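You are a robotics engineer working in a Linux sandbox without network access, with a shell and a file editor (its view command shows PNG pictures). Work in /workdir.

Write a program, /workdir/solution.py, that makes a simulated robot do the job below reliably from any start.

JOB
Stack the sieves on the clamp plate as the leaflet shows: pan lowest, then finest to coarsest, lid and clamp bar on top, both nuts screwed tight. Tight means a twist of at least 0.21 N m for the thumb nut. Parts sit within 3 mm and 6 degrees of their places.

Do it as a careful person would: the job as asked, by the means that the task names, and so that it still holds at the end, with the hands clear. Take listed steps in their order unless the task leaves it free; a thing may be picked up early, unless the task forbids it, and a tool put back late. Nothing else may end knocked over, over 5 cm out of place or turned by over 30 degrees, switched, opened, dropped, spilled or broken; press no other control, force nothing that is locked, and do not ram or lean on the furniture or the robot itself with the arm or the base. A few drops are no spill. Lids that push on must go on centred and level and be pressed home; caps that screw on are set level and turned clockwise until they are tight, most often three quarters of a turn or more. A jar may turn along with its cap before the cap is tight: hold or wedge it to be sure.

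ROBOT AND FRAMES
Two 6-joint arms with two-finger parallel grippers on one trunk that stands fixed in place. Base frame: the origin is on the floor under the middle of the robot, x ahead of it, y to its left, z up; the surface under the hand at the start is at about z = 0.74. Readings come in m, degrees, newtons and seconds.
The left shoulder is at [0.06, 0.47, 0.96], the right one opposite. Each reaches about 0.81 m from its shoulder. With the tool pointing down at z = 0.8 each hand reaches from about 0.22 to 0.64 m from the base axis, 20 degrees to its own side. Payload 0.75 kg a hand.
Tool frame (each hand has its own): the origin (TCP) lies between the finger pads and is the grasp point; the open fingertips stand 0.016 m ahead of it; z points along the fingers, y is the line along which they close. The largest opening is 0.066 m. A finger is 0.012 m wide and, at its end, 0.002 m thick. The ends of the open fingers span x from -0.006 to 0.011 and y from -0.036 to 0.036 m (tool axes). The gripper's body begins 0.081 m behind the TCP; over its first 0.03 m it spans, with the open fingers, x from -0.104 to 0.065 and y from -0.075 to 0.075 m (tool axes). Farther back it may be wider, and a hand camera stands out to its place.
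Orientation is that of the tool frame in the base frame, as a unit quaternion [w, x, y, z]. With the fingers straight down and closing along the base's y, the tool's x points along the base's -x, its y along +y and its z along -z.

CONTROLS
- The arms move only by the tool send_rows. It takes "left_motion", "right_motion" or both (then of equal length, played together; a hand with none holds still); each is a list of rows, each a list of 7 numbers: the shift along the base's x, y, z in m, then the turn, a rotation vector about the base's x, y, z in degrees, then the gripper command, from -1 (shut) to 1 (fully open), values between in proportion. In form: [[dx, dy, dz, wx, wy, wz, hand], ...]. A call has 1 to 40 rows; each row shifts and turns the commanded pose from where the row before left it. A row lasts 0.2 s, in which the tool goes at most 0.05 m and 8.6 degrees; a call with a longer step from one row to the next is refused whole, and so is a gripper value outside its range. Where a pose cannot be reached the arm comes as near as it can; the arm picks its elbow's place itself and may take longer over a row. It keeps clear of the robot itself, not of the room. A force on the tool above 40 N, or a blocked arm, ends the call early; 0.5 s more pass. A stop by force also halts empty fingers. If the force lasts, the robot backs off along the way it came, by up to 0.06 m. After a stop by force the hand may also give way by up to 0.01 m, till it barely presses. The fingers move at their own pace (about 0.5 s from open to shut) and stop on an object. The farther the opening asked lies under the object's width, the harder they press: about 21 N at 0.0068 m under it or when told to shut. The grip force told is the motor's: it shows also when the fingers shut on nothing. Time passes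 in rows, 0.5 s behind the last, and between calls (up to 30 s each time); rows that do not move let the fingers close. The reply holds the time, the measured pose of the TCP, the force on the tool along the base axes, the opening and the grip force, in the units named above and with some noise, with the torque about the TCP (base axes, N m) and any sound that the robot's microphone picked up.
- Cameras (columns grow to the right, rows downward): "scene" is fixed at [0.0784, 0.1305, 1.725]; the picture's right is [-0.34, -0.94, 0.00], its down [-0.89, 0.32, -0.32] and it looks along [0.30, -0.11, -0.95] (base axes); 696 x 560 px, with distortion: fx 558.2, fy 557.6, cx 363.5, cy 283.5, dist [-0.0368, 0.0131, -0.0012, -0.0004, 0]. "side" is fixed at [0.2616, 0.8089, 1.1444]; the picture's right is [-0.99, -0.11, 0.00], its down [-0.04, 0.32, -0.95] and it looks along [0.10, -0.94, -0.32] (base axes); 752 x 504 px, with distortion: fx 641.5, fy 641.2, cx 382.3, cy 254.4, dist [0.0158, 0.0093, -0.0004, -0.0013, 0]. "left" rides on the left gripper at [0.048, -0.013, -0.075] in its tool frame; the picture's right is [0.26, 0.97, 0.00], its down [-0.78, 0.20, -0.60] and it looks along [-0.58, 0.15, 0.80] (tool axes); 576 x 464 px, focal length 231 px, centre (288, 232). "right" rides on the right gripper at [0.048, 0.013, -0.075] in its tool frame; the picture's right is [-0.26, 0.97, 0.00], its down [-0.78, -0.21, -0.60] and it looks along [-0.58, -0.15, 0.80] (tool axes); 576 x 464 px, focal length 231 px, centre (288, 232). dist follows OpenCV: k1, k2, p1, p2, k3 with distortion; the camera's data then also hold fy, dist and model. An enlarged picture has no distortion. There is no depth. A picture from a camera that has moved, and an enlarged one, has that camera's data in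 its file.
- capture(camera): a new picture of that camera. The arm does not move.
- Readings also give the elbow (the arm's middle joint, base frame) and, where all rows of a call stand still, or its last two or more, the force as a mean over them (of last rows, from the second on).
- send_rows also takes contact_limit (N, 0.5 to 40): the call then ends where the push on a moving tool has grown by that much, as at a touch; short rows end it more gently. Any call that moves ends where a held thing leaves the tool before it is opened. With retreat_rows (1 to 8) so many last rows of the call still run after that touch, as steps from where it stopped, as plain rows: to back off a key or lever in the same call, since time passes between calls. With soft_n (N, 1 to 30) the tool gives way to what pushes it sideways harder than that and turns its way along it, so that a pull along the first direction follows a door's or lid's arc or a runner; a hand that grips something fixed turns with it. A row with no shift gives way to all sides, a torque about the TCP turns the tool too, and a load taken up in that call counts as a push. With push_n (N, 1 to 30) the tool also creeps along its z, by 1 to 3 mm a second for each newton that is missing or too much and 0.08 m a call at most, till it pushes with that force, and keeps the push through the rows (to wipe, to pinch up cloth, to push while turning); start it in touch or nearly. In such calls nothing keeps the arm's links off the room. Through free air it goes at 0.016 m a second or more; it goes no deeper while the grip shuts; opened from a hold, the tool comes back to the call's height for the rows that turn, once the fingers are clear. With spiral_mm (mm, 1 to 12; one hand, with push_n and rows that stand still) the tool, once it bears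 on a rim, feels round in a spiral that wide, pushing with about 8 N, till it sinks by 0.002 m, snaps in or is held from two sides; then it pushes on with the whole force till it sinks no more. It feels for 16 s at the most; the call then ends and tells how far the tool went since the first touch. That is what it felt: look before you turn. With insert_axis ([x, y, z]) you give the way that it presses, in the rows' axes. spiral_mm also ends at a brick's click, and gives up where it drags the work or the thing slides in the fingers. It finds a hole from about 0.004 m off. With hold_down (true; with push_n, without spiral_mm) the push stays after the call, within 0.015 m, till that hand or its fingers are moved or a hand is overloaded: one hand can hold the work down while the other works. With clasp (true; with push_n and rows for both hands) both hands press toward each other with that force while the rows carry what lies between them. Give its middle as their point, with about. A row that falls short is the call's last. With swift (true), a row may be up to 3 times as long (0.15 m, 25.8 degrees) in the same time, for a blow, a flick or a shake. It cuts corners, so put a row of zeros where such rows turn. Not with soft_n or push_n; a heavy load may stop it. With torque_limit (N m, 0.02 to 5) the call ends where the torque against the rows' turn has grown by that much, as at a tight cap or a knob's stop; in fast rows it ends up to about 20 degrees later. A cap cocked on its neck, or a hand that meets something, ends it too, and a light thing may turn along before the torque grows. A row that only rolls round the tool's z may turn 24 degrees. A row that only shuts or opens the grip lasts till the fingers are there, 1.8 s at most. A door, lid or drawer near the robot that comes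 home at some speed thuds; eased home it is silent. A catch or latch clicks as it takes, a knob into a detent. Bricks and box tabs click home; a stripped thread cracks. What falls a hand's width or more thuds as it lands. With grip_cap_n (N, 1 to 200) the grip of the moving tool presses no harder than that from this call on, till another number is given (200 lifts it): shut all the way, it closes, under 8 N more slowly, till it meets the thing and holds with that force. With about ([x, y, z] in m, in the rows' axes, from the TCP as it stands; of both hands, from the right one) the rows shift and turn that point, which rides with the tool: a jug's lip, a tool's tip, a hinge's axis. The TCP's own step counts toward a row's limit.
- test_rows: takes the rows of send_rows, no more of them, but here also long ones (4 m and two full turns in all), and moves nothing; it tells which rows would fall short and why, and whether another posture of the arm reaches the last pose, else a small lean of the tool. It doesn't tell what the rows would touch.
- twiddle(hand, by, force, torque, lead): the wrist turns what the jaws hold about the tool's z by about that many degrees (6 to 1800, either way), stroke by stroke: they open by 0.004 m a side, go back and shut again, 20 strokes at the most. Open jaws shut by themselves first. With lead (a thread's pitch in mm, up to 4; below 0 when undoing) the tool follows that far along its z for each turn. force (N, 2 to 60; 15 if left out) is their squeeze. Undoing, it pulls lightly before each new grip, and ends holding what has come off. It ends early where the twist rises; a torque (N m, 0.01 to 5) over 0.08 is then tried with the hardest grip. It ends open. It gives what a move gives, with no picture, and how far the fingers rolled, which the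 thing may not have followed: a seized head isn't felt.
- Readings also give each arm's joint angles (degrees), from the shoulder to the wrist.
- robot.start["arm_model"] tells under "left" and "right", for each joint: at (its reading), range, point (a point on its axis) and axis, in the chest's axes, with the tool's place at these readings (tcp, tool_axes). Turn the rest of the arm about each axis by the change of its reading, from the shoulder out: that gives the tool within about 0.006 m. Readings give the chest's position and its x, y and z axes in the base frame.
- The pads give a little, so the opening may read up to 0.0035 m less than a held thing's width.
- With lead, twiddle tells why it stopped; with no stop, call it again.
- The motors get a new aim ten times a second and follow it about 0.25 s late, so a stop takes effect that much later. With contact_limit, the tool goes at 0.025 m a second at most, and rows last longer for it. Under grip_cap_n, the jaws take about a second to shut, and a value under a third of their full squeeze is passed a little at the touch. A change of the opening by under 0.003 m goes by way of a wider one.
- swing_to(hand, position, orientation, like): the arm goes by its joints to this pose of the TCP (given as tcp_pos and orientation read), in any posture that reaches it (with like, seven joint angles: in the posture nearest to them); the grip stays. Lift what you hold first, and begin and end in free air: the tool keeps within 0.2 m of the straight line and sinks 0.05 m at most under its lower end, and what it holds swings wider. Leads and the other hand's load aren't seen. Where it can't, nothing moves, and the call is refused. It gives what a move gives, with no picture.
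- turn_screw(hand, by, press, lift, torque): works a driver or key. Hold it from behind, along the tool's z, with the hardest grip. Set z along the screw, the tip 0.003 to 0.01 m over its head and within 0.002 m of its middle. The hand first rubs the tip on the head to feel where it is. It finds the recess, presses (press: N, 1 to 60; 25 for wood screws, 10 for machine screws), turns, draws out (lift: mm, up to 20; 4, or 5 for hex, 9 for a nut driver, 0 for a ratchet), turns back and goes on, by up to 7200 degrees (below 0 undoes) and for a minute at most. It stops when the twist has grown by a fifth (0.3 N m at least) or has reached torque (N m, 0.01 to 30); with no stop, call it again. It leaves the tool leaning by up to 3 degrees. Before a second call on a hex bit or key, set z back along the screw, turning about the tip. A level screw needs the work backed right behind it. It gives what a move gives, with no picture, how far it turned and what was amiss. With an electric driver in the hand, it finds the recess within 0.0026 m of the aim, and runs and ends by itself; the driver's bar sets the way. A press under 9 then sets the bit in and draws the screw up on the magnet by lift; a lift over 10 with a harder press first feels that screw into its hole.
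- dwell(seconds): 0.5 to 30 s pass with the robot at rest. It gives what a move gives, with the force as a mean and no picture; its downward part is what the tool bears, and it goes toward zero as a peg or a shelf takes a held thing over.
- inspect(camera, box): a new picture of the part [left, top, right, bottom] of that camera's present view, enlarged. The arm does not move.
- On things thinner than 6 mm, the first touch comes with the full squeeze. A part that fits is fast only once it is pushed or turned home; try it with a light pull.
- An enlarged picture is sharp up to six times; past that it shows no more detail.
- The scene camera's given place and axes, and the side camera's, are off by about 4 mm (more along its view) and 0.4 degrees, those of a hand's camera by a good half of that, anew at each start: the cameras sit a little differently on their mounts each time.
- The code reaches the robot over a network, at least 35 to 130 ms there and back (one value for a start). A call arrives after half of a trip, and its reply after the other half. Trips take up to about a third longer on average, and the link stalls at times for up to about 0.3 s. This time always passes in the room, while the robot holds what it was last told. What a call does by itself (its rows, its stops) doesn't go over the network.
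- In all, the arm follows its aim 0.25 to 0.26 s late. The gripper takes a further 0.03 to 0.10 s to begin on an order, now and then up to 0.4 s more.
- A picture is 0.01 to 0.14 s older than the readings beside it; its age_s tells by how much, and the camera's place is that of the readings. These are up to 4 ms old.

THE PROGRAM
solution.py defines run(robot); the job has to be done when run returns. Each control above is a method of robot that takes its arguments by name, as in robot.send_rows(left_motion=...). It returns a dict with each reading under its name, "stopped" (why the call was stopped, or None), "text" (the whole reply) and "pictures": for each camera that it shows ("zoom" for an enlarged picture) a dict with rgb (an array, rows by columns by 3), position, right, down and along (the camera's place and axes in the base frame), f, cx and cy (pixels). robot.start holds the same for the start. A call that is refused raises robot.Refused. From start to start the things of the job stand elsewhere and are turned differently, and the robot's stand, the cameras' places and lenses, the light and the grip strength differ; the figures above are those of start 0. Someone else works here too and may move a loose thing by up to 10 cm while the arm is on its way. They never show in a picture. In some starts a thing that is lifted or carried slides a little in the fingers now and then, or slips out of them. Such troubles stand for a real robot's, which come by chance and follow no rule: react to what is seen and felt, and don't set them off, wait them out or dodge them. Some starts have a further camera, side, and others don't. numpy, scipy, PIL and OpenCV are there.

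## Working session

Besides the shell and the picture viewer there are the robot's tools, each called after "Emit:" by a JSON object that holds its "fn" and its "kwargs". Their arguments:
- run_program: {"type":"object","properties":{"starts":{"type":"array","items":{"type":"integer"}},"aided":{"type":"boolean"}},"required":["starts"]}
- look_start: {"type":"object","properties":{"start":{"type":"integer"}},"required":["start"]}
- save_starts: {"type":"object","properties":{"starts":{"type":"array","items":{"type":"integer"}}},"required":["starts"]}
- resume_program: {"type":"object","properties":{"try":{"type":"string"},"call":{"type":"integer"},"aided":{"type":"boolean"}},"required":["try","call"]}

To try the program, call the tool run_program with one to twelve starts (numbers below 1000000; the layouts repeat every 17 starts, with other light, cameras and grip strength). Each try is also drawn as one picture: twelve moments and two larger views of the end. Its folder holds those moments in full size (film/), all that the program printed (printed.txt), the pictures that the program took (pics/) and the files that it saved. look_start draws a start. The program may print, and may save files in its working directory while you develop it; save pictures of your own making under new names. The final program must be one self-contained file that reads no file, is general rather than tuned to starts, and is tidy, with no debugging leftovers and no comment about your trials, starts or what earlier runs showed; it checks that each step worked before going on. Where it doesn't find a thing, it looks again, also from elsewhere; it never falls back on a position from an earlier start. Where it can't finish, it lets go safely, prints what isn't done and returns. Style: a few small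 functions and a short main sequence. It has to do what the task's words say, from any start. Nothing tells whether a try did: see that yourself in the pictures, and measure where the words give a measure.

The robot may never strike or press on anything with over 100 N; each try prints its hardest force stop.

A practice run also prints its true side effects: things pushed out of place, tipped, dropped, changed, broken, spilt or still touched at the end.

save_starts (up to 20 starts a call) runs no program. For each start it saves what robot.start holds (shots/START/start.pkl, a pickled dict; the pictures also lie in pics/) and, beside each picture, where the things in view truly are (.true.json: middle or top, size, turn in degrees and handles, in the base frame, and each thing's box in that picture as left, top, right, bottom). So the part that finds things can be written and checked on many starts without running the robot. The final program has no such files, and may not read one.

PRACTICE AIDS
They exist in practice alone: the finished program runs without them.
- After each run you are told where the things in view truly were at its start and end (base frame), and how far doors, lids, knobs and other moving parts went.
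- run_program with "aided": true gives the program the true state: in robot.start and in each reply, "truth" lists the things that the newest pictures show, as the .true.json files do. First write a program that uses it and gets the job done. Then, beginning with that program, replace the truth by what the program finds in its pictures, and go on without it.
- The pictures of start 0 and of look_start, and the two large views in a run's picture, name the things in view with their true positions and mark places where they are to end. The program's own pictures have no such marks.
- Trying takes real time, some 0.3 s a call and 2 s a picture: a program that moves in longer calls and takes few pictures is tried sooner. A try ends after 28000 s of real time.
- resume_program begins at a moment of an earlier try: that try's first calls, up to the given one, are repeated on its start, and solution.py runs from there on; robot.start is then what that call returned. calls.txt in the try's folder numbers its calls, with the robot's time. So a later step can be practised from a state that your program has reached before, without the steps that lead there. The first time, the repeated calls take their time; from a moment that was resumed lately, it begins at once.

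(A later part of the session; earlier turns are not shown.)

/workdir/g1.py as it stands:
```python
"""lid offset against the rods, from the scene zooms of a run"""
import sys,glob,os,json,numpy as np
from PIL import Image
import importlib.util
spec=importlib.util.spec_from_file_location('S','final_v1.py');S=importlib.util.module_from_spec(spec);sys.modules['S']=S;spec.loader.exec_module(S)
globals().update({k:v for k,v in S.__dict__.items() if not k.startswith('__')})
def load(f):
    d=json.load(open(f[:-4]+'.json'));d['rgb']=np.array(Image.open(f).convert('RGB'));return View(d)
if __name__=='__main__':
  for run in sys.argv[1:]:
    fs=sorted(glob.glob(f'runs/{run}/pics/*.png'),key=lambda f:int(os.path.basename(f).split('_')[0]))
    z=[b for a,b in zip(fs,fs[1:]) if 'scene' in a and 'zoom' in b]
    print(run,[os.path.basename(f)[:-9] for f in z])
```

Emit:
{"fn": "run_program", "kwargs": {"starts": [228,229,230,231,232,233,234,235,236,237,238,239]}}

```text
start 228: the program ran to its end; ended at 1830 s after 920 calls; force stops 0; side effects: none; picture: runs/051_start228/film.png
truly, at the start (base frame, m): sieve pan middle [0.343, 0.21, 0.763], turned 134.0 degrees; finest sieve middle [0.504, -0.352, 0.756], turned -165.0 degrees; fine sieve middle [0.422, -0.135, 0.766], turned -90.0 degrees; medium sieve middle [0.437, 0.337, 0.762], turned 118.0 degrees; coarse sieve middle [0.614, -0.295, 0.766], turned 163.0 degrees; coarsest sieve middle [0.612, 0.217, 0.766], turned 176.0 degrees; sieve lid middle [0.557, 0.324, 0.762], turned -90.0 degrees; clamp bar middle [0.412, 0.005, 0.763], turned -90.0 degrees; thumb nut middle [0.412, -0.251, 0.758], turned 8.0 degrees; thumb nut middle [0.312, -0.142, 0.748], turned -64.0 degrees; sieve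 clamp plate middle [0.537, 0.005, 0.851], turned -90.0 degrees; sieve kit board middle [0.507, 0.005, 0.749], turned -90.0 degrees
truly, at the end (base frame, m): sieve pan middle [0.539, 0.004, 0.785], turned 124.0 degrees; finest sieve middle [0.538, 0.004, 0.811], turned -45.0 degrees; fine sieve middle [0.538, 0.004, 0.836], turned -7.0 degrees; medium sieve middle [0.538, 0.003, 0.862], turned -34.0 degrees; coarse sieve middle [0.537, 0.003, 0.888], turned -148.0 degrees; coarsest sieve middle [0.538, 0.003, 0.914], turned 140.0 degrees; sieve lid middle [0.538, 0.003, 0.938], turned 140.0 degrees; clamp bar middle [0.54, 0.003, 0.938], turned -91.0 degrees; thumb nut middle [0.539, 0.058, 0.95], turned 110.0 degrees; thumb nut middle [0.538, -0.05, 0.95], turned -92.0 degrees
Setback: the lid isn't where it was

start 229: the program ran to its end; ended at 1831 s after 932 calls; force stops 0; side effects: none; picture: runs/051_start229/film.png
truly, at the start (base frame, m): sieve pan middle [0.375, 0.146, 0.766], turned 142.0 degrees; finest sieve middle [0.555, -0.335, 0.762], turned -147.0 degrees; fine sieve middle [0.346, -0.269, 0.763], turned -7.0 degrees; medium sieve middle [0.417, 0.269, 0.766], turned 83.0 degrees; coarse sieve middle [0.367, -0.157, 0.766], turned -26.0 degrees; coarsest sieve middle [0.558, 0.199, 0.766], turned -179.0 degrees; sieve lid middle [0.542, 0.31, 0.764], turned -124.0 degrees; clamp bar middle [0.412, 0.005, 0.763], turned -90.0 degrees; thumb nut middle [0.608, -0.245, 0.758], turned -111.0 degrees; thumb nut middle [0.539, -0.134, 0.758], turned 135.0 degrees; sieve kit board middle [0.507, 0.005, 0.749], turned -90.0 degrees; sieve clamp plate middle [0.537, 0.005, 0.851], turned -90.0 degrees
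truly, at the end (base frame, m): sieve pan middle [0.537, 0.004, 0.785], turned 78.0 degrees; finest sieve middle [0.537, 0.004, 0.811], turned -34.0 degrees; fine sieve middle [0.537, 0.004, 0.836], turned -22.0 degrees; medium sieve middle [0.537, 0.004, 0.862], turned -41.0 degrees; coarse sieve middle [0.537, 0.004, 0.888], turned 84.0 degrees; coarsest sieve middle [0.536, 0.005, 0.914], turned 142.0 degrees; sieve lid middle [0.537, 0.005, 0.938], turned 122.0 degrees; clamp bar middle [0.539, 0.004, 0.938], turned -90.0 degrees; thumb nut middle [0.538, -0.049, 0.95], turned 125.0 degrees; thumb nut middle [0.537, 0.059, 0.95], turned 88.0 degrees
Setback: the clamp bar doesn't sit properly

start 230: the program ran to its end; ended at 1786 s after 868 calls; force stops 0; side effects: none; picture: runs/051_start230/film.png
truly, at the start (base frame, m): sieve pan middle [0.403, 0.1, 0.766], turned -18.0 degrees; finest sieve middle [0.496, -0.386, 0.761], turned -43.0 degrees; fine sieve middle [0.366, -0.345, 0.766], turned -16.0 degrees; medium sieve middle [0.333, 0.225, 0.766], turned -18.0 degrees; coarse sieve middle [0.451, -0.221, 0.766], turned -114.0 degrees; coarsest sieve middle [0.522, 0.112, 0.766], turned 142.0 degrees; sieve lid middle [0.516, 0.234, 0.764], turned 73.0 degrees; clamp bar middle [0.362, -0.045, 0.763], turned -90.0 degrees; thumb nut middle [0.303, -0.075, 0.753], turned 114.0 degrees; thumb nut middle [0.572, -0.268, 0.758], turned 91.0 degrees; sieve clamp plate middle [0.487, -0.045, 0.851], turned -90.0 degrees; sieve kit board middle [0.457, -0.045, 0.749], turned -90.0 degrees
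truly, at the end (base frame, m): sieve pan middle [0.486, -0.044, 0.785], turned -77.0 degrees; finest sieve middle [0.486, -0.044, 0.811], turned 93.0 degrees; fine sieve middle [0.486, -0.044, 0.837], turned -162.0 degrees; medium sieve middle [0.486, -0.043, 0.862], turned 0.0 degrees; coarse sieve middle [0.486, -0.044, 0.888], turned -87.0 degrees; coarsest sieve middle [0.487, -0.044, 0.914], turned 158.0 degrees; sieve lid middle [0.487, -0.044, 0.938], turned 139.0 degrees; clamp bar middle [0.487, -0.045, 0.938], turned -89.0 degrees; thumb nut middle [0.487, -0.098, 0.95], turned -89.0 degrees; thumb nut middle [0.486, 0.01, 0.95], turned 37.0 degrees
Setback: stopped in row 9 (left hand): the held thing left the tool; the commanded pose is now the measured one
Setback: the medium sieve isn't in the fingers as it should be

start 231: the program ran to its end; ended at 1535 s after 749 calls; force stops 0; side effects: none; picture: runs/051_start231/film.png
truly, at the start (base frame, m): sieve pan middle [0.4, 0.091, 0.766], turned -14.0 degrees; finest sieve middle [0.537, -0.32, 0.766], turned -135.0 degrees; fine sieve middle [0.303, -0.18, 0.764], turned 29.0 degrees; medium sieve middle [0.331, 0.201, 0.766], turned -113.0 degrees; coarse sieve middle [0.54, -0.192, 0.766], turned 28.0 degrees; coarsest sieve middle [0.52, 0.171, 0.766], turned -135.0 degrees; sieve lid middle [0.546, 0.287, 0.76], turned 169.0 degrees; clamp bar middle [0.362, -0.045, 0.763], turned -90.0 degrees; thumb nut middle [0.301, -0.281, 0.751], turned 114.0 degrees; thumb nut middle [0.37, -0.353, 0.758], turned -4.0 degrees; sieve clamp plate middle [0.487, -0.045, 0.851], turned -90.0 degrees; sieve kit board middle [0.457, -0.045, 0.749], turned -90.0 degrees
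truly, at the end (base frame, m): sieve pan middle [0.488, -0.044, 0.785], turned -28.0 degrees; finest sieve middle [0.487, -0.044, 0.811], turned -44.0 degrees; fine sieve middle [0.487, -0.044, 0.837], turned -171.0 degrees; medium sieve middle [0.487, -0.044, 0.863], turned 138.0 degrees; coarse sieve middle [0.486, -0.044, 0.888], turned 54.0 degrees; coarsest sieve middle [0.487, -0.044, 0.914], turned -178.0 degrees; sieve lid middle [0.487, -0.045, 0.938], turned 38.0 degrees; clamp bar middle [0.489, -0.044, 0.938], turned -90.0 degrees; thumb nut middle [0.488, -0.098, 0.95], turned -123.0 degrees; thumb nut middle [0.488, 0.01, 0.95], turned -58.0 degrees

start 232: the program ran to its end; ended at 1577 s after 777 calls; force stops 0; side effects: none; picture: runs/051_start232/film.png
truly, at the start (base frame, m): sieve pan middle [0.319, 0.093, 0.766], turned -145.0 degrees; finest sieve middle [0.509, -0.323, 0.766], turned -118.0 degrees; fine sieve middle [0.321, -0.183, 0.766], turned 89.0 degrees; medium sieve middle [0.332, 0.204, 0.766], turned 1.0 degrees; coarse sieve middle [0.583, -0.215, 0.766], turned 2.0 degrees; coarsest sieve middle [0.554, 0.096, 0.766], turned 28.0 degrees; sieve lid middle [0.484, 0.301, 0.756], turned -172.0 degrees; clamp bar middle [0.362, -0.045, 0.763], turned -90.0 degrees; thumb nut middle [0.323, -0.367, 0.75], turned -155.0 degrees; thumb nut middle [0.412, -0.209, 0.758], turned -20.0 degrees; sieve clamp plate middle [0.487, -0.045, 0.851], turned -90.0 degrees; sieve kit board middle [0.457, -0.045, 0.749], turned -90.0 degrees; sieve leaflet middle [0.746, 0.023, 0.873], turned -90.0 degrees
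truly, at the end (base frame, m): sieve pan middle [0.487, -0.044, 0.785], turned 77.0 degrees; finest sieve middle [0.488, -0.044, 0.811], turned -62.0 degrees; fine sieve middle [0.488, -0.044, 0.836], turned 161.0 degrees; medium sieve middle [0.488, -0.044, 0.862], turned -96.0 degrees; coarse sieve middle [0.488, -0.044, 0.888], turned 28.0 degrees; coarsest sieve middle [0.488, -0.045, 0.914], turned 37.0 degrees; sieve lid middle [0.488, -0.045, 0.938], turned 43.0 degrees; clamp bar middle [0.488, -0.045, 0.938], turned -89.0 degrees; thumb nut middle [0.488, -0.098, 0.95], turned -166.0 degrees; thumb nut middle [0.486, 0.01, 0.95], turned 84.0 degrees

start 233: the program ran to its end; ended at 1970 s after 956 calls; force stops 0; side effects: none; picture: runs/051_start233/film.png
truly, at the start (base frame, m): sieve pan middle [0.343, -0.004, 0.763], turned 141.0 degrees; finest sieve middle [0.543, -0.423, 0.766], turned 101.0 degrees; fine sieve middle [0.343, -0.373, 0.763], turned -14.0 degrees; medium sieve middle [0.409, 0.134, 0.766], turned -100.0 degrees; coarse sieve middle [0.632, -0.289, 0.766], turned -174.0 degrees; coarsest sieve middle [0.584, 0.042, 0.766], turned 106.0 degrees; sieve lid middle [0.581, 0.146, 0.764], turned 171.0 degrees; clamp bar middle [0.412, -0.145, 0.763], turned -90.0 degrees; thumb nut middle [0.325, -0.208, 0.748], turned -76.0 degrees; thumb nut middle [0.457, -0.481, 0.748], turned 164.0 degrees; sieve kit board middle [0.507, -0.145, 0.749], turned -90.0 degrees; sieve clamp plate middle [0.537, -0.145, 0.851], turned -90.0 degrees
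truly, at the end (base frame, m): sieve pan middle [0.538, -0.144, 0.785], turned -29.0 degrees; finest sieve middle [0.539, -0.144, 0.811], turned -26.0 degrees; fine sieve middle [0.539, -0.145, 0.837], turned 43.0 degrees; medium sieve middle [0.539, -0.145, 0.862], turned 173.0 degrees; coarse sieve middle [0.539, -0.145, 0.888], turned -162.0 degrees; coarsest sieve middle [0.54, -0.145, 0.914], turned 52.0 degrees; sieve lid middle [0.539, -0.145, 0.938], turned 134.0 degrees; clamp bar middle [0.539, -0.145, 0.938], turned -89.0 degrees; thumb nut middle [0.537, -0.091, 0.95], turned 143.0 degrees; thumb nut middle [0.539, -0.199, 0.95], turned 149.0 degrees

start 234: the program ran to its end; ended at 1873 s after 903 calls; force stops 0; side effects: none; picture: runs/051_start234/film.png
truly, at the start (base frame, m): sieve pan middle [0.369, 0.027, 0.766], turned -90.0 degrees; finest sieve middle [0.629, -0.246, 0.766], turned -91.0 degrees; fine sieve middle [0.476, -0.411, 0.765], turned 89.0 degrees; medium sieve middle [0.375, 0.149, 0.766], turned -124.0 degrees; coarse sieve middle [0.368, -0.425, 0.763], turned -158.0 degrees; coarsest sieve middle [0.548, 0.057, 0.766], turned -99.0 degrees; sieve lid middle [0.52, 0.236, 0.76], turned -103.0 degrees; clamp bar middle [0.412, -0.095, 0.763], turned -90.0 degrees; thumb nut middle [0.571, -0.416, 0.751], turned -172.0 degrees; thumb nut middle [0.344, -0.272, 0.748], turned -22.0 degrees; sieve kit board middle [0.507, -0.095, 0.749], turned -90.0 degrees; sieve clamp plate middle [0.537, -0.095, 0.851], turned -90.0 degrees
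truly, at the end (base frame, m): sieve pan middle [0.534, -0.093, 0.785], turned 142.0 degrees; finest sieve middle [0.535, -0.093, 0.811], turned -117.0 degrees; fine sieve middle [0.535, -0.093, 0.836], turned 163.0 degrees; medium sieve middle [0.535, -0.093, 0.862], turned 173.0 degrees; coarse sieve middle [0.535, -0.093, 0.888], turned -51.0 degrees; coarsest sieve middle [0.536, -0.093, 0.914], turned -129.0 degrees; sieve lid middle [0.536, -0.093, 0.938], turned -156.0 degrees; clamp bar middle [0.535, -0.093, 0.938], turned -87.0 degrees; thumb nut middle [0.532, -0.039, 0.95], turned -87.0 degrees; thumb nut middle [0.537, -0.147, 0.95], turned -97.0 degrees
Setback: the clamp bar doesn't sit properly

start 235: the program ran to its end; ended at 2466 s after 1172 calls; force stops 0; side effects: none; picture: runs/051_start235/film.png
truly, at the start (base frame, m): sieve pan middle [0.461, -0.152, 0.766], turned -61.0 degrees; finest sieve middle [0.621, -0.229, 0.766], turned -10.0 degrees; fine sieve middle [0.449, -0.361, 0.756], turned -130.0 degrees; medium sieve middle [0.453, 0.259, 0.766], turned -176.0 degrees; coarse sieve middle [0.336, -0.129, 0.762], turned 113.0 degrees; coarsest sieve middle [0.437, 0.151, 0.766], turned 169.0 degrees; sieve lid middle [0.555, 0.255, 0.764], turned -94.0 degrees; clamp bar middle [0.412, 0.005, 0.763], turned -90.0 degrees; thumb nut middle [0.598, -0.122, 0.758], turned 140.0 degrees; thumb nut middle [0.537, -0.337, 0.748], turned -97.0 degrees; sieve clamp plate middle [0.537, 0.005, 0.851], turned -90.0 degrees; sieve kit board middle [0.507, 0.005, 0.749], turned -90.0 degrees
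truly, at the end (base frame, m): sieve pan middle [0.536, 0.006, 0.785], turned 12.0 degrees; finest sieve middle [0.536, 0.007, 0.811], turned 33.0 degrees; fine sieve middle [0.536, 0.006, 0.836], turned -12.0 degrees; medium sieve middle [0.535, 0.006, 0.862], turned 75.0 degrees; coarse sieve middle [0.535, 0.005, 0.888], turned 151.0 degrees; coarsest sieve middle [0.536, 0.006, 0.914], turned -124.0 degrees; sieve lid middle [0.536, 0.006, 0.938], turned -88.0 degrees; clamp bar middle [0.537, 0.005, 0.938], turned -90.0 degrees; thumb nut middle [0.537, -0.048, 0.95], turned 9.0 degrees; thumb nut middle [0.537, 0.06, 0.95], turned 171.0 degrees
Setback: stopped in row 8 (right hand): the held thing left the tool; the commanded pose is now the measured one
Setback: the left hand has no room with the coarsest sieve
Setback: the coarsest sieve is stuck
Setback: the coarsest sieve isn't where it was
Setback: no hand can bring the coarsest sieve to its seat
Setback: the clamp bar doesn't sit properly
Setback: the clamp bar doesn't sit properly

start 236: the program ran to its end; ended at 1790 s after 869 calls; force stops 0; side effects: none; picture: runs/051_start236/film.png
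truly, at the start (base frame, m): sieve pan middle [0.291, 0.161, 0.762], turned 90.0 degrees; finest sieve middle [0.529, -0.311, 0.765], turned 32.0 degrees; fine sieve middle [0.372, -0.135, 0.766], turned -90.0 degrees; medium sieve middle [0.415, 0.277, 0.766], turned -150.0 degrees; coarse sieve middle [0.329, -0.341, 0.758], turned 98.0 degrees; coarsest sieve middle [0.436, 0.158, 0.766], turned -90.0 degrees; sieve lid middle [0.539, 0.267, 0.764], turned -35.0 degrees; clamp bar middle [0.362, 0.005, 0.763], turned -90.0 degrees; thumb nut middle [0.276, -0.005, 0.748], turned 3.0 degrees; thumb nut middle [0.427, -0.333, 0.748], turned 78.0 degrees; sieve clamp plate middle [0.487, 0.005, 0.851], turned -90.0 degrees; sieve kit board middle [0.457, 0.005, 0.749], turned -90.0 degrees; sieve leaflet middle [0.728, -0.023, 0.873], turned -86.0 degrees
truly, at the end (base frame, m): sieve pan middle [0.486, 0.006, 0.785], turned 4.0 degrees; finest sieve middle [0.485, 0.006, 0.811], turned 154.0 degrees; fine sieve middle [0.486, 0.006, 0.836], turned -47.0 degrees; medium sieve middle [0.486, 0.006, 0.862], turned 167.0 degrees; coarse sieve middle [0.486, 0.007, 0.888], turned -108.0 degrees; coarsest sieve middle [0.485, 0.007, 0.914], turned -135.0 degrees; sieve lid middle [0.485, 0.007, 0.938], turned -34.0 degrees; clamp bar middle [0.487, 0.005, 0.938], turned -90.0 degrees; thumb nut middle [0.486, 0.06, 0.95], turned 174.0 degrees; thumb nut middle [0.487, -0.048, 0.95], turned 54.0 degrees
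Setback: stopped in row 5 (left hand): the held thing left the tool; the commanded pose is now the measured one
Setback: the left nut lay upside down

start 237: the program ran to its end; ended at 1618 s after 785 calls; force stops 0; side effects: none; picture: runs/051_start237/film.png
truly, at the start (base frame, m): sieve pan middle [0.395, 0.16, 0.766], turned -5.0 degrees; finest sieve middle [0.553, -0.274, 0.766], turned 28.0 degrees; fine sieve middle [0.332, -0.155, 0.766], turned -57.0 degrees; medium sieve middle [0.299, 0.288, 0.764], turned 49.0 degrees; coarse sieve middle [0.446, -0.145, 0.766], turned 167.0 degrees; coarsest sieve middle [0.487, 0.145, 0.766], turned -90.0 degrees; sieve lid middle [0.559, 0.321, 0.763], turned -24.0 degrees; clamp bar middle [0.362, 0.005, 0.763], turned -90.0 degrees; thumb nut middle [0.39, -0.335, 0.748], turned -171.0 degrees; thumb nut middle [0.298, 0.025, 0.75], turned 176.0 degrees; sieve clamp plate middle [0.487, 0.005, 0.851], turned -90.0 degrees; sieve kit board middle [0.457, 0.005, 0.749], turned -90.0 degrees
truly, at the end (base frame, m): sieve pan middle [0.488, 0.006, 0.785], turned -89.0 degrees; finest sieve middle [0.488, 0.006, 0.811], turned 116.0 degrees; fine sieve middle [0.488, 0.006, 0.836], turned -19.0 degrees; medium sieve middle [0.488, 0.006, 0.862], turned -157.0 degrees; coarse sieve middle [0.487, 0.006, 0.888], turned -156.0 degrees; coarsest sieve middle [0.487, 0.006, 0.914], turned -79.0 degrees; sieve lid middle [0.487, 0.007, 0.938], turned -108.0 degrees; clamp bar middle [0.49, 0.006, 0.938], turned -88.0 degrees; thumb nut middle [0.49, -0.048, 0.95], turned 128.0 degrees; thumb nut middle [0.487, 0.06, 0.95], turned -118.0 degrees

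start 238: the program ran to its end; ended at 1734 s after 860 calls; force stops 0; side effects: none; picture: runs/051_start238/film.png
truly, at the start (base frame, m): sieve pan middle [0.299, 0.137, 0.764], turned 143.0 degrees; finest sieve middle [0.464, -0.305, 0.766], turned 178.0 degrees; fine sieve middle [0.372, -0.185, 0.766], turned -90.0 degrees; medium sieve middle [0.389, 0.273, 0.765], turned -144.0 degrees; coarse sieve middle [0.558, -0.238, 0.766], turned -85.0 degrees; coarsest sieve middle [0.489, 0.137, 0.766], turned -165.0 degrees; sieve lid middle [0.525, 0.257, 0.764], turned -17.0 degrees; clamp bar middle [0.362, -0.045, 0.763], turned -90.0 degrees; thumb nut middle [0.28, -0.287, 0.748], turned -66.0 degrees; thumb nut middle [0.269, -0.231, 0.748], turned 54.0 degrees; sieve clamp plate middle [0.487, -0.045, 0.851], turned -90.0 degrees; sieve kit board middle [0.457, -0.045, 0.749], turned -90.0 degrees
truly, at the end (base frame, m): sieve pan middle [0.488, -0.045, 0.785], turned 41.0 degrees; finest sieve middle [0.488, -0.045, 0.811], turned 23.0 degrees; fine sieve middle [0.488, -0.045, 0.836], turned 140.0 degrees; medium sieve middle [0.487, -0.045, 0.862], turned 89.0 degrees; coarse sieve middle [0.487, -0.044, 0.888], turned -67.0 degrees; coarsest sieve middle [0.487, -0.044, 0.914], turned 145.0 degrees; sieve lid middle [0.488, -0.044, 0.938], turned -143.0 degrees; clamp bar middle [0.49, -0.045, 0.938], turned -90.0 degrees; thumb nut middle [0.489, 0.009, 0.95], turned -10.0 degrees; thumb nut middle [0.489, -0.099, 0.95], turned -129.0 degrees
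Setback: something is in the left hand's way

start 239: the program ran to its end; ended at 1691 s after 828 calls; force stops 0; side effects: none; picture: runs/051_start239/film.png
truly, at the start (base frame, m): sieve pan middle [0.413, 0.101, 0.766], turned -26.0 degrees; finest sieve middle [0.553, -0.327, 0.766], turned -142.0 degrees; fine sieve middle [0.391, -0.194, 0.766], turned 78.0 degrees; medium sieve middle [0.294, 0.087, 0.763], turned 73.0 degrees; coarse sieve middle [0.519, -0.209, 0.766], turned 57.0 degrees; coarsest sieve middle [0.542, 0.091, 0.766], turned 17.0 degrees; sieve lid middle [0.507, 0.247, 0.764], turned 17.0 degrees; clamp bar middle [0.362, -0.045, 0.763], turned -90.0 degrees; thumb nut middle [0.3, -0.22, 0.75], turned 153.0 degrees; thumb nut middle [0.406, -0.38, 0.748], turned 46.0 degrees; sieve clamp plate middle [0.487, -0.045, 0.851], turned -90.0 degrees; sieve kit board middle [0.457, -0.045, 0.749], turned -90.0 degrees
truly, at the end (base frame, m): sieve pan middle [0.488, -0.045, 0.785], turned -84.0 degrees; finest sieve middle [0.488, -0.045, 0.811], turned -65.0 degrees; fine sieve middle [0.488, -0.045, 0.836], turned 137.0 degrees; medium sieve middle [0.488, -0.044, 0.862], turned -9.0 degrees; coarse sieve middle [0.488, -0.044, 0.888], turned 74.0 degrees; coarsest sieve middle [0.489, -0.044, 0.914], turned -10.0 degrees; sieve lid middle [0.49, -0.044, 0.938], turned 91.0 degrees; clamp bar middle [0.49, -0.044, 0.938], turned -89.0 degrees; thumb nut middle [0.489, -0.099, 0.95], turned -99.0 degrees; thumb nut middle [0.488, 0.009, 0.95], turned 167.0 degrees
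```

```bash
cd /workdir; ls runs/051_start235 runs/051_start235/film; cat runs/051_start235/printed.txt | cut -c1-200; cat g2.py | head -40; cat off.py | head -30
```

```text
runs/051_start235:
calls.txt
film
film.png
pics
printed.txt
solution.py

runs/051_start235/film:
00_0s.png
01_97s.png
02_324s.png
03_552s.png
04_707s.png
05_1025s.png
06_1282s.png
07_1493s.png
08_1781s.png
09_2135s.png
10_2464s.png
11_2466s.png
Setback: stopped in row 8 (right hand): the held thing left the tool; the commanded pose is now the measured one
Setback: the left hand has no room with the coarsest sieve
Setback: the coarsest sieve is stuck
Setback: the coarsest sieve isn't where it was
Setback: no hand can bring the coarsest sieve to its seat
Setback: the clamp bar doesn't sit properly
Setback: the clamp bar doesn't sit properly
from g1 import *
np.set_printoptions(precision=1,suppress=True)
def stages(run):
    fs=sorted(glob.glob(f'runs/{run}/pics/*.png'),key=lambda f:int(os.path.basename(f).split('_')[0]))
    pairs=[(a,b) for a,b in zip(fs,fs[1:]) if 'scene' in a and 'zoom' in b]
    v=load(pairs[0][0]);z=TABLE_TOP+BOARD_HEIGHT+PLATE_HEIGHT
    T=next(sweep(overhead(v),STAND,z,np.arange(-88,90,4)*DEG))
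    v0=load(pairs[0][1]);s,T=locate(v0,STAND,T,((5,5,8),(0.4,0.4,3)))
    T0=T.copy();out=[]
    parts=kit()
    for a,b in pairs[7:]:
        v=load(b)
        if abs(v.f/v0.f-1)>0.05 or norm(v.centre-v0.centre)>60: continue
        scr=[(p.shape,T@p.seat) for p in parts[:7]]
        s,T1=locate(v,STAND,T,((5,5,.01),(0.01,0.01,3)),scr)
        if s<.4: continue
        T=T1
        sl,L=locate(v,LID,T@parts[6].seat,((2,2,.01),(.01,.01,.01)),[(BAR,T@parts[7].seat)])
        if sl<.5: continue
        sb,B=locate(v,BAR,T@parts[7].seat,((2,2,.01),(.01,.01,2)))
        ns=[locate(v,NUT,T@shift(0,y,NUT_SEAT),((2,2,.01),(.01,.01,.01))) for y in (ROD_Y,-ROD_Y)]
        o=lambda X:(inv(T)@X)[:2,3]/MM
        tag='L'+'B'*int(sb>.3)+'N'*int(sum(n[0]>.5 for n in ns))
        out.append('%s:%s %s'%(os.path.basename(b)[:-9],tag,o(L))+(' vs nuts %s'%(o(L)-(o(ns[0][1])+o(ns[1][1]))/2) if tag.endswith('NN') else '')+' yaw %.1f'%(step_to(T0,T)[5]/DEG))
    return run+'\n   '+'\n   '.join(out)
if __name__=='__main__':
    from multiprocessing import Pool
    with Pool(2) as p:
        for r in p.imap(stages,sys.argv[1:]): print(r,flush=True)
from dv import *
import sys,time
g=lib();exec(open('dbg.py').read(),g);globals().update(g)
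g['log']=print
class Fake:
    def __init__(s,n): s.start=pickle.load(open(f'shots/{n}/start.pkl','rb'))
def fake_bench(n):
    b=Bench(Fake(n));truth_bench(b,truth(n));return b
def state_bench(f,n=0):
    b=Bench(Fake(n));d=pickle.load(open(f,'rb'))
    for k in ('stand','board','camera_error','trunk'): setattr(b,k,d[k])
    for p,(T,x) in zip(b.parts,d['parts']): p.T,p.placed=T,x
    for a,x in zip(b.arms,d['arms']): a.__dict__.update(x)
    return b
```

View /workdir/runs/051_start235/film.png

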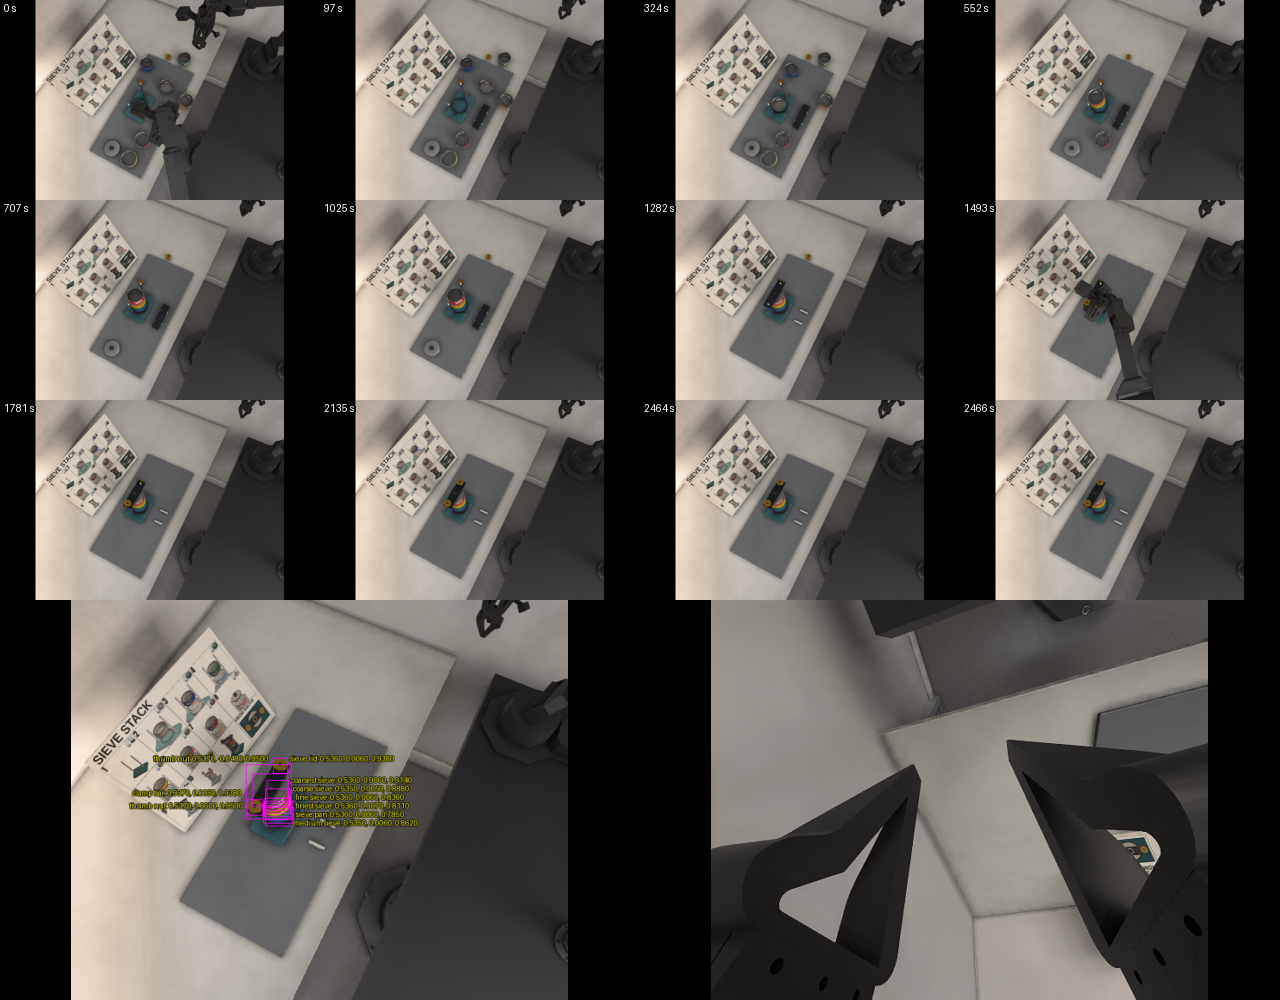

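```bash
cd /workdir && cat > /tmp/ends.py <<'E'
import numpy as np
D={228:[(539,4),(538,4),(538,4),(538,3),(537,3),(538,3),(538,3),(540,3),(539,58),(538,-50)],
229:[(537,4),(537,4),(537,4),(537,4),(537,4),(536,5),(537,5),(539,4),(538,-49),(537,59)],
230:[(486,-44),(486,-44),(486,-44),(486,-43),(486,-44),(487,-44),(487,-44),(487,-45),(487,-98),(486,10)],
231:[(488,-44),(487,-44),(487,-44),(487,-44),(486,-44),(487,-44),(487,-45),(489,-44),(488,-98),(488,10)],
232:[(487,-44),(488,-44),(488,-44),(488,-44),(488,-44),(488,-45),(488,-45),(488,-45),(488,-98),(486,10)],
233:[(538,-144),(539,-144),(539,-145),(539,-145),(539,-145),(540,-145),(539,-145),(539,-145),(537,-91),(539,-199)],
234:[(534,-93),(535,-93),(535,-93),(535,-93),(535,-93),(536,-93),(536,-93),(535,-93),(532,-39),(537,-147)],
235:[(536,6),(536,7),(536,6),(535,6),(535,5),(536,6),(536,6),(537,5),(537,-48),(537,60)],
236:[(486,6),(485,6),(486,6),(486,6),(486,7),(485,7),(485,7),(487,5),(486,60),(487,-48)],
237:[(488,6),(488,6),(488,6),(488,6),(487,6),(487,6),(487,7),(490,6),(490,-48),(487,60)],
238:[(488,-45),(488,-45),(488,-45),(487,-45),(487,-44),(487,-44),(488,-44),(490,-45),(489,9),(489,-99)],
239:[(488,-45),(488,-45),(488,-45),(488,-44),(488,-44),(489,-44),(490,-44),(490,-44),(489,-99),(488,9)]}
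for k,v in D.items():
    v=np.array(v,float);m=v[-2:].mean(0);print(k,np.round(np.linalg.norm(v[:-2]-m,axis=1),1))
E
python3 /tmp/ends.py; grep -n "" runs/051_start235/calls.txt | awk -F: '{ $1=""; print }' | cut -c1-170 | awk '{print}' | sed -n '1,5p'; awk '{print}' runs/051_start235/calls.txt | cut -c1-160 | sed -n '235,400p'
```

```text
228 [0.5 0.5 0.5 1.1 1.8 1.1 1.1 1.8]
229 [1.1 1.1 1.1 1.1 1.1 1.5 0.5 1.8]
230 [0.5 0.5 0.5 1.1 0.5 0.5 0.5 1.1]
231 [0.  1.  1.  1.  2.  1.  1.4 1. ]
232 [0.  1.  1.  1.  1.  1.4 1.4 1.4]
233 [1.  1.4 1.  1.  1.  2.  1.  1. ]
234 [0.5 0.5 0.5 0.5 0.5 1.5 1.5 0.5]
235 [1.  1.4 1.  2.  2.2 1.  1.  1. ]
236 [0.5 1.5 0.5 0.5 1.1 1.8 1.8 1.1]
237 [0.5 0.5 0.5 0.5 1.5 1.5 1.8 1.5]
238 [1.  1.  1.  2.  2.2 2.2 1.4 1. ]
239 [0.5 0.5 0.5 1.1 1.1 1.1 1.8 1.8]
 1 4.5 s send_rows
 2 7.7 s send_rows
 3 7.7 s capture
 4 9.5 s inspect
 5 11.6 s capture
235 503.6 s send_rows
236 503.6 s capture
237 505.8 s send_rows
238 505.8 s capture
239 507.8 s send_rows
240 509.1 s send_rows
241 510.3 s send_rows
242 511.5 s send_rows
243 512.7 s send_rows
244 513.9 s send_rows
245 515.0 s send_rows
246 516.6 s send_rows
247 516.7 s capture
248 519.2 s send_rows
249 522.2 s send_rows
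250 524.1 s send_rows
251 524.2 s capture
252 524.8 s capture
253 526.7 s send_rows
254 527.9 s send_rows
255 529.1 s send_rows
256 530.3 s send_rows
257 531.4 s send_rows
258 532.6 s send_rows
259 533.8 s send_rows
260 535.0 s send_rows
261 536.1 s send_rows
262 537.3 s send_rows
263 538.5 s send_rows
264 539.7 s send_rows
265 540.8 s send_rows
266 542.0 s send_rows
267 543.6 s send_rows
268 543.7 s capture
269 546.3 s send_rows
270 552.1 s send_rows
271 553.3 s send_rows
272 553.4 s capture
273 553.5 s inspect
274 561.6 s send_rows
275 562.8 s send_rows
276 562.9 s capture
277 564.9 s send_rows
278 565.0 s capture
279 566.8 s send_rows
280 568.4 s send_rows
281 569.6 s send_rows
282 570.9 s send_rows
283 572.1 s send_rows
284 573.2 s send_rows
285 574.4 s send_rows
286 575.6 s send_rows
287 577.1 s send_rows
288 577.2 s capture
289 580.4 s send_rows
290 584.1 s send_rows
291 586.3 s send_rows
292 586.4 s capture
293 586.8 s capture
294 589.3 s send_rows
295 590.5 s send_rows
296 591.6 s send_rows
297 592.8 s send_rows
298 594.0 s send_rows
299 595.1 s send_rows
300 596.4 s send_rows
301 597.7 s send_rows
302 598.9 s send_rows
303 600.0 s send_rows
304 601.2 s send_rows
305 602.5 s send_rows
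306 603.7 s send_rows
307 605.0 s send_rows
308 606.2 s send_rows
309 607.4 s send_rows
310 608.6 s send_rows
311 609.9 s send_rows
312 611.0 s send_rows
313 612.2 s send_rows
314 613.5 s send_rows
315 614.7 s send_rows
316 615.8 s send_rows
317 617.0 s send_rows
318 618.2 s send_rows
319 619.4 s send_rows
320 620.7 s send_rows
321 621.9 s send_rows
322 623.1 s send_rows
323 624.4 s send_rows
324 625.5 s send_rows
325 627.7 s send_rows
326 628.7 s send_rows
327 629.9 s send_rows
328 630.9 s send_rows
329 639.7 s send_rows
330 640.8 s send_rows
331 640.9 s capture
332 641.0 s inspect
333 641.9 s capture
334 642.2 s inspect
335 652.3 s inspect
336 662.6 s inspect
337 673.9 s inspect
338 684.1 s inspect
339 685.0 s inspect
340 686.5 s inspect
341 693.4 s send_rows
342 694.6 s send_rows
343 694.7 s capture
344 704.6 s send_rows
345 705.8 s send_rows
346 705.9 s capture
347 706.0 s inspect
348 706.7 s capture
349 707.0 s inspect
350 715.4 s inspect
351 722.6 s inspect
352 731.2 s inspect
353 741.7 s inspect
354 742.4 s inspect
355 744.1 s inspect
356 744.9 s capture
357 745.3 s capture
358 745.5 s inspect
359 749.6 s inspect
360 754.4 s inspect
361 765.6 s send_rows
362 766.8 s send_rows
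363 766.8 s capture
364 767.2 s inspect
365 772.7 s inspect
366 777.4 s inspect
367 788.5 s send_rows
368 788.5 s capture
369 788.9 s inspect
370 794.2 s inspect
371 801.0 s inspect
372 812.9 s send_rows
373 813.0 s capture
374 813.3 s inspect
375 819.9 s inspect
376 826.5 s inspect
377 837.9 s send_rows
378 839.0 s send_rows
379 839.1 s capture
380 839.4 s inspect
381 845.9 s inspect
382 854.2 s inspect
383 862.0 s capture
384 867.7 s send_rows
385 868.9 s send_rows
386 869.1 s capture
387 869.6 s inspect
388 875.2 s inspect
389 883.4 s inspect
390 899.2 s send_rows
391 900.4 s send_rows
392 900.5 s capture
393 900.7 s inspect
394 904.8 s inspect
395 910.3 s inspect
396 919.0 s send_rows
397 919.0 s capture
398 919.3 s inspect
399 926.1 s inspect
400 930.0 s inspect
```

```bash
cd /workdir && cat src/h_handle.py
```

```text
# ---------------------------------------------------------------- choosing how to take hold

HOVER, NUT_OPENING = 0.026, 0.045
# Ways to take a part about its middle: the fingertips' height, the opening, and how much less that way is liked.
MIDDLE_GRASPS = {LID: [(0.018, 0.033, 0)], NUT: [(0.011, NUT_OPENING, 0)],
                 BAR: [(0.003, 0.051, 0), (0.007, 0.051, 0), (0.007, 0.046, 0.2)]}


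@dataclass
class Grasp:
    """The tool's pose in a part's frame, the opening to come and go with, and how well it is liked."""
    T: np.ndarray
    opening: float
    worth: float = 0.0


def grasps(shape):
    """Sieves are wider than the hand opens and are pinched by their wall; the lid is taken by its knob.

    At the greatest lean the fingers get little of a sieve's wall, and the camera sees the bar edge-on.
    """
    for lean in np.arange(10, 61, 5) * DEG:
        worth = 0.3 * (np.cos(lean) - (lean > 57 * DEG and shape not in (LID, NUT)))
        for y in (RIM - WALL / 2, WALL / 2 - RIM) if shape.hollow else ():
            tips = 0.005 * np.tan(lean), y, SIEVE_HEIGHT - 0.0105 * np.cos(lean)
            yield Grasp(hand_at(tips, 0, lean), 0.016, worth)
        for z, opening, cost in MIDDLE_GRASPS.get(shape, ()):
            yield Grasp(turn("z", np.pi / 2) @ hand_at((0.002 * np.sin(lean), 0, z), 0, lean), opening, worth - cost)


def present_grasp(arm):
    return Grasp(inv(arm.hold), next(grasps(arm.part.shape)).opening)


def stances(arm, bench, part, T, grasp):
    """The tool's poses round the part at T, and the room that the joints and the hand have at each: 1 is ample."""
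    poses = T @ turn("z", np.arange(0, 360, 180 if part.shape is BAR else 5) * DEG) @ grasp.T
    room = np.minimum(arm.leeway(poses), arm.leeway(shift(z=HOVER) @ poses)) / (10 * DEG)
    for lift, width in ((0.004, grasp.opening), (HOVER, grasp.opening), (0.02, grasp.opening - 0.014)):
        gaps = arm.clearance(shift(z=lift) @ poses[room > 0], bench.obstacles(part), width)
        room[room > 0] = np.minimum(room[room > 0], gaps / 0.008)
    return poses, np.minimum(room, 1)


def best_stance(arm, bench, part, T, grasp, like=None):
    """The merit of the easiest of these poses, which is below zero if there is none, and that pose."""
    poses, room = stances(arm, bench, part, T, grasp)
    if part.shape is BAR and room.max() < 0.1:  # A bar that leans out of reach is taken as if it lay level.
        poses, room = stances(arm, bench, part, level(T, T[2, 3] - 0.008 * np.sin(tilt(T))), grasp)
        room /= 2
    q = arm.joints(poses)
    if like is None:
        strain = np.abs(q) @ (0, 0, 0, 0.1, 0, 0.08) + np.maximum(STEADY_ELBOW - q[:, 2], 0)
    else:
        strain = norm(q - arm.joints(like), axis=1)
    return best(zip(np.where(room > 0.1, 1 + room - np.tanh(strain), -1), poses))


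def stance(arm, bench, part, T, grasp, like=None):
    merit, T = best_stance(arm, bench, part, T, grasp, like)
    if merit < 0:
        raise Trouble(f"the {arm.name} hand has no room with the {part.name}")
    return T


def best_grasp(bench, part, *places):
    """The merit of the arm and the grasp that serve best for the part at all these places, and those two."""
    def merit(arm, grasp):
        ease = min(best_stance(arm, bench, part, T, grasp)[0] for T in places)
        return (ease + grasp.worth) * 0.85 ** part.mishaps.count(arm.name)

    return best((merit(arm, grasp), arm, grasp) for arm in bench.arms for grasp in grasps(part.shape))


def free_spots(bench, part, near):
    """Places on the board with room for the part, the nearest to a point first."""
    things = [(BAR_RESTS, bench.board)] + bench.things(part)
    spots = [bench.board @ shift(x, y) for x in np.linspace(-0.11, 0.1, 12) for y in np.linspace(-0.26, 0.26, 27)]
    spots = [T for T in spots if distance(apply(T, hull(part.shape)), things).min() > 0.014]
    return [bench.board @ BAR_HOME] * (part.shape is BAR) + sorted(spots, key=lambda T: norm(T[:3, 3] - near))


# ---------------------------------------------------------------- picking and placing

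def look_at(arm, bench, part, doubt, postures=()):
    """Fits the part in a hand's picture, as it is thought to lie or in one of these other postures."""
    view, screens = arm.close_up(part.shape, part.T), bench.things(part)
    others = [moved(part.T, np.r_[0.3 * ground * UP, angle * turn("z", way)[:3, 1]]) for ground, angle, way in postures]
    fits = [locate(view, part.shape, T, doubt, screens) for T in [part.T] + others]
    score, part.T = best(fits[:1] + [(score - 0.15, T) for score, T in fits[1:]])
    if score < 0.35:
        part.T, part.placed = None, False
        raise Trouble(f"the {part.name} isn't where it was")
    return view


def check_band(bench, part, view):
    colours = band_colours(view, part.T)
    other = max(bench.parts, key=lambda other: colours.get(other.name, -1))
    if colours and other is not part:
        part.T, other.T = (None, other.T) if other.placed else (other.T, part.T)
        raise Trouble(f"this is the {other.name}, not the {part.name}")


def holds(arm):
    """Whether the fingers are still about as far apart as the part that they took is wide."""
    return arm.width > max(present_grasp(arm).opening - 0.021, 0.6 * MM)


def check_hold(arm):
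    """Finds how the part lies in the fingers; it may have swung about the pads."""
    view = arm.close_up(arm.part.shape, arm.tool() @ arm.hold)
    for swing in (0, -20, 20, -40, 40) if holds(arm) else ():
        guess = arm.tool() @ pose(p=TIPS) @ turn("y", swing * DEG) @ pose(p=-TIPS) @ arm.hold
        score, T = locate(view, arm.part.shape, guess, (3, 5))
        if score > 0.4:
            arm.hold = inv(arm.tool()) @ T
            return
    raise Trouble(f"the {arm.part.name} isn't in the fingers as it should be")


def rise(arm, free):
    """Raises the hand a little, and tells whether it came."""
    T = shift(z=HOVER) @ arm.tool()
    with contextlib.suppress(Trouble):
        arm.move(T, free=free)
    return (T - arm.tool())[2, 3] < 0.6 * HOVER


def release(arm):
    grasp, arm.part.T, arm.part = present_grasp(arm), arm.tool() @ arm.hold, None
    arm.grip(grasp.opening)
    rise(arm, free=True)


def lift(arm):
    """Lifts the held part a little, and lets go of it if it is stuck."""
    part = arm.part
    if not rise(arm, free=False) and holds(arm):
        part.mishaps.append(arm.name)
        release(arm)
        raise Trouble(f"the {part.name} is stuck")


def pick(arm, bench, part, grasp):
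    arm.opening = grasp.opening
    T = stance(arm, bench, part, part.T, grasp)
    travel(arm, bench, shift(z=0.05) @ T @ shift(z=-0.01))
    view = look_at(arm, bench, part, (6, 6), fallen_postures(part.shape) if part.mishaps else ())
    if part.shape.hollow:
        check_band(bench, part, view)
    T = stance(arm, bench, part, part.T, grasp, like=T)
    arm.move(pose(p=HOVER * part.T[:3, 2]) @ T)
    look_at(arm, bench, part, (3, 3))
    T = stance(arm, bench, part, part.T, grasp, like=T)
    arm.settle(pose(p=0.7 * HOVER * part.T[:3, 2]) @ T, within=2 * MM)
    arm.settle(T, within=0.9 * MM)
    log("at grasp", mmdeg(step_to(T, arm.tool())))  #DBG
    arm.grip(0)
    log("shut", mmdeg(step_to(T, arm.tool())), arm.width, arm.reply[arm.name + "_finger_force"])  #DBG
    hold = inv(arm.tool()) @ part.T
    arm.part, arm.hold = part, hold
    lift(arm)
    check_hold(arm)
    log("slid", mmdeg(apply(inv(arm.hold), TIPS) - apply(inv(hold), TIPS)))  #DBG
    if apply(inv(arm.hold) - inv(hold), TIPS)[2] > 6 * MM:
        lower(arm, part.T[:3, 3], 0.009)
        release(arm)
        raise Trouble(f"the {part.name} has slid to the fingers' ends")


def lower(arm, spot, depth):
    """Lowers the held part gently, going down only while it is centred. Tells whether it has sunk into its seat."""
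    point, push, heights = arm.hold[:3, 3], np.zeros(3), [np.inf] * 5
    for _ in range(20 + int(depth / (3 * MM))):
        off = apply(arm.tool(), point) - spot
        log("down", mmdeg(off))  #DBG
        heights.append(off[2])
        landed = off[2] < MM or heights[-3] - 0.5 * MM < off[2] < min(0.55 * depth, 4 * MM)
        if landed or np.ptp(heights[-6:]) < 0.7 * MM:
            break
        centred = norm(off[:2]) < 1.3 * MM or off[2] < depth - MM
        aim = spot + (min(off[2], depth + 4 * MM) - 3 * MM * centred) * UP
        push[2] *= centred or off[2] > depth + 2 * MM
        arm.nudge(point, aim + push, free=False)
        push = np.clip(push + 0.4 * (aim - apply(arm.tool(), point)), -3 * MM, 3 * MM)
    return off[2] < 0.55 * depth


def land(arm, T):
    """From close above, brings the hand down to T, or as far as the held part lets it."""
    arm.move(shift(z=0.012) @ T)
    lower(arm, (T @ arm.hold)[:3, 3], 0.009)


def set_down(arm, bench, spots):
    """Leaves the held part at the first of these spots that the arm reaches with it; if need be, just above one."""
    for spot in (shift(z=z) @ T for z in (0, 0.005, 0.01, 0.02) for T in spots):
        merit, T = best_stance(arm, bench, arm.part, spot, present_grasp(arm))
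        if merit > 0:
            travel(arm, bench, shift(z=HOVER) @ T)
            land(arm, T)
            return release(arm)
    raise Trouble(f"there is no place to set the {arm.part.name} down")


def seat(arm, bench):
    """Brings the held part into its seat. Where it catches on the rim, tries again a little to the side."""
    part, T = arm.part, None
    for aside in np.array([(0, 0), (0, -1.4), (0, 1.4), (-1.4, 0), (1.4, 0)]) * MM:
        T = stance(arm, bench, part, bench.stand @ part.seat, present_grasp(arm), like=T)
        goal = T @ arm.hold
        if "DROP" in globals(): drop_test(arm, bench, shift(z=part.depth + 0.016) @ T)  #DBG
        travel(arm, bench, shift(z=part.depth + 0.016) @ T)
        part.T = goal
        if part.shape is not BAR:
            take_bearings(arm, bench)
        check_hold(arm)
        spot = shift(*aside) @ goal
        arm.settle(shift(z=part.depth + 0.005) @ spot @ inv(arm.hold), MM, arm.hold[:3, 3])
        log("above", mmdeg(step_to(spot, arm.tool() @ arm.hold)))  #DBG
        if lower(arm, spot[:3, 3], part.depth):
            return
        stalled(arm, bench)  #DBG
        lift(arm)
    raise Trouble(f"the {part.name} doesn't go into its seat")


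def fetch(bench, part):
    """Picks the part up so that it can be seated; if no hand can do both, one brings it nearer first."""
    if part.T is None:
        search(bench, part)
    goal = bench.stand @ part.seat
    merit, arm, grasp = best_grasp(bench, part, part.T, goal)
    log("==", part.name, round(merit, 2), arm.name, round(180 - tilt(grasp.T) / DEG))  #DBG
    if merit < 1.6:
        ways = [(min(best_grasp(bench, part, spot, T)[0] for T in (part.T, goal)), spot)
                for spot in free_spots(bench, part, bench.trunk[:3, 3])[:36:3]]
        better, spot = best(ways + [(merit + 0.2, None)])
        log("relay", better, spot)  #DBG
        if spot is not None and better > 0:
            _, arm, grasp = best_grasp(bench, part, part.T, spot)
            pick(arm, bench, part, grasp)
            set_down(arm, bench, free_spots(bench, part, spot[:3, 3]))
            merit, arm, grasp = best_grasp(bench, part, part.T, goal)
    if merit < 0:
        part.T = goal
        raise Trouble(f"no hand can bring the {part.name} to its seat")
    if part.shape is BAR:  # Once it is held, the bar hides the rods.
        arm.opening = WIDEST
        travel(arm, bench, shift(z=part.depth + 0.016) @ stance(arm, bench, part, goal, grasp))
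        take_bearings(arm, bench)
    pick(arm, bench, part, grasp)
    return arm


def sits(bench, part):
    """Whether the part, as last seen, is in its seat. A nut may be farther down its rod."""
    off = (part.T - bench.stand @ part.seat)[:3, 3]
    log("left", mmdeg(off), round(tilt(part.T) / DEG, 1))  #DBG
    high, askew = (3.2 * MM, 3.5 * DEG) if part.shape.hollow else (2.5 * MM, 6 * DEG)
    return norm(off[:2]) < 3.5 * MM and -0.01 < off[2] < high and tilt(part.T) < askew


def place(bench, part):
    """Puts a part on the stand and sees that it sits there. A nut gets its first turn."""
    arm = fetch(bench, part)
    if part.shape is NUT and upside_down(arm):
        turn_over(arm, bench)
        raise Trouble(f"the {part.name} lay upside down")
    seat(arm, bench)
    if part.shape is NUT:
        start_thread(arm, bench)
    release(arm)
    look_at(arm, bench, part, (2, 3))
    part.placed = sits(bench, part)
    if not part.placed:
        raise Trouble(f"the {part.name} doesn't sit properly")
```

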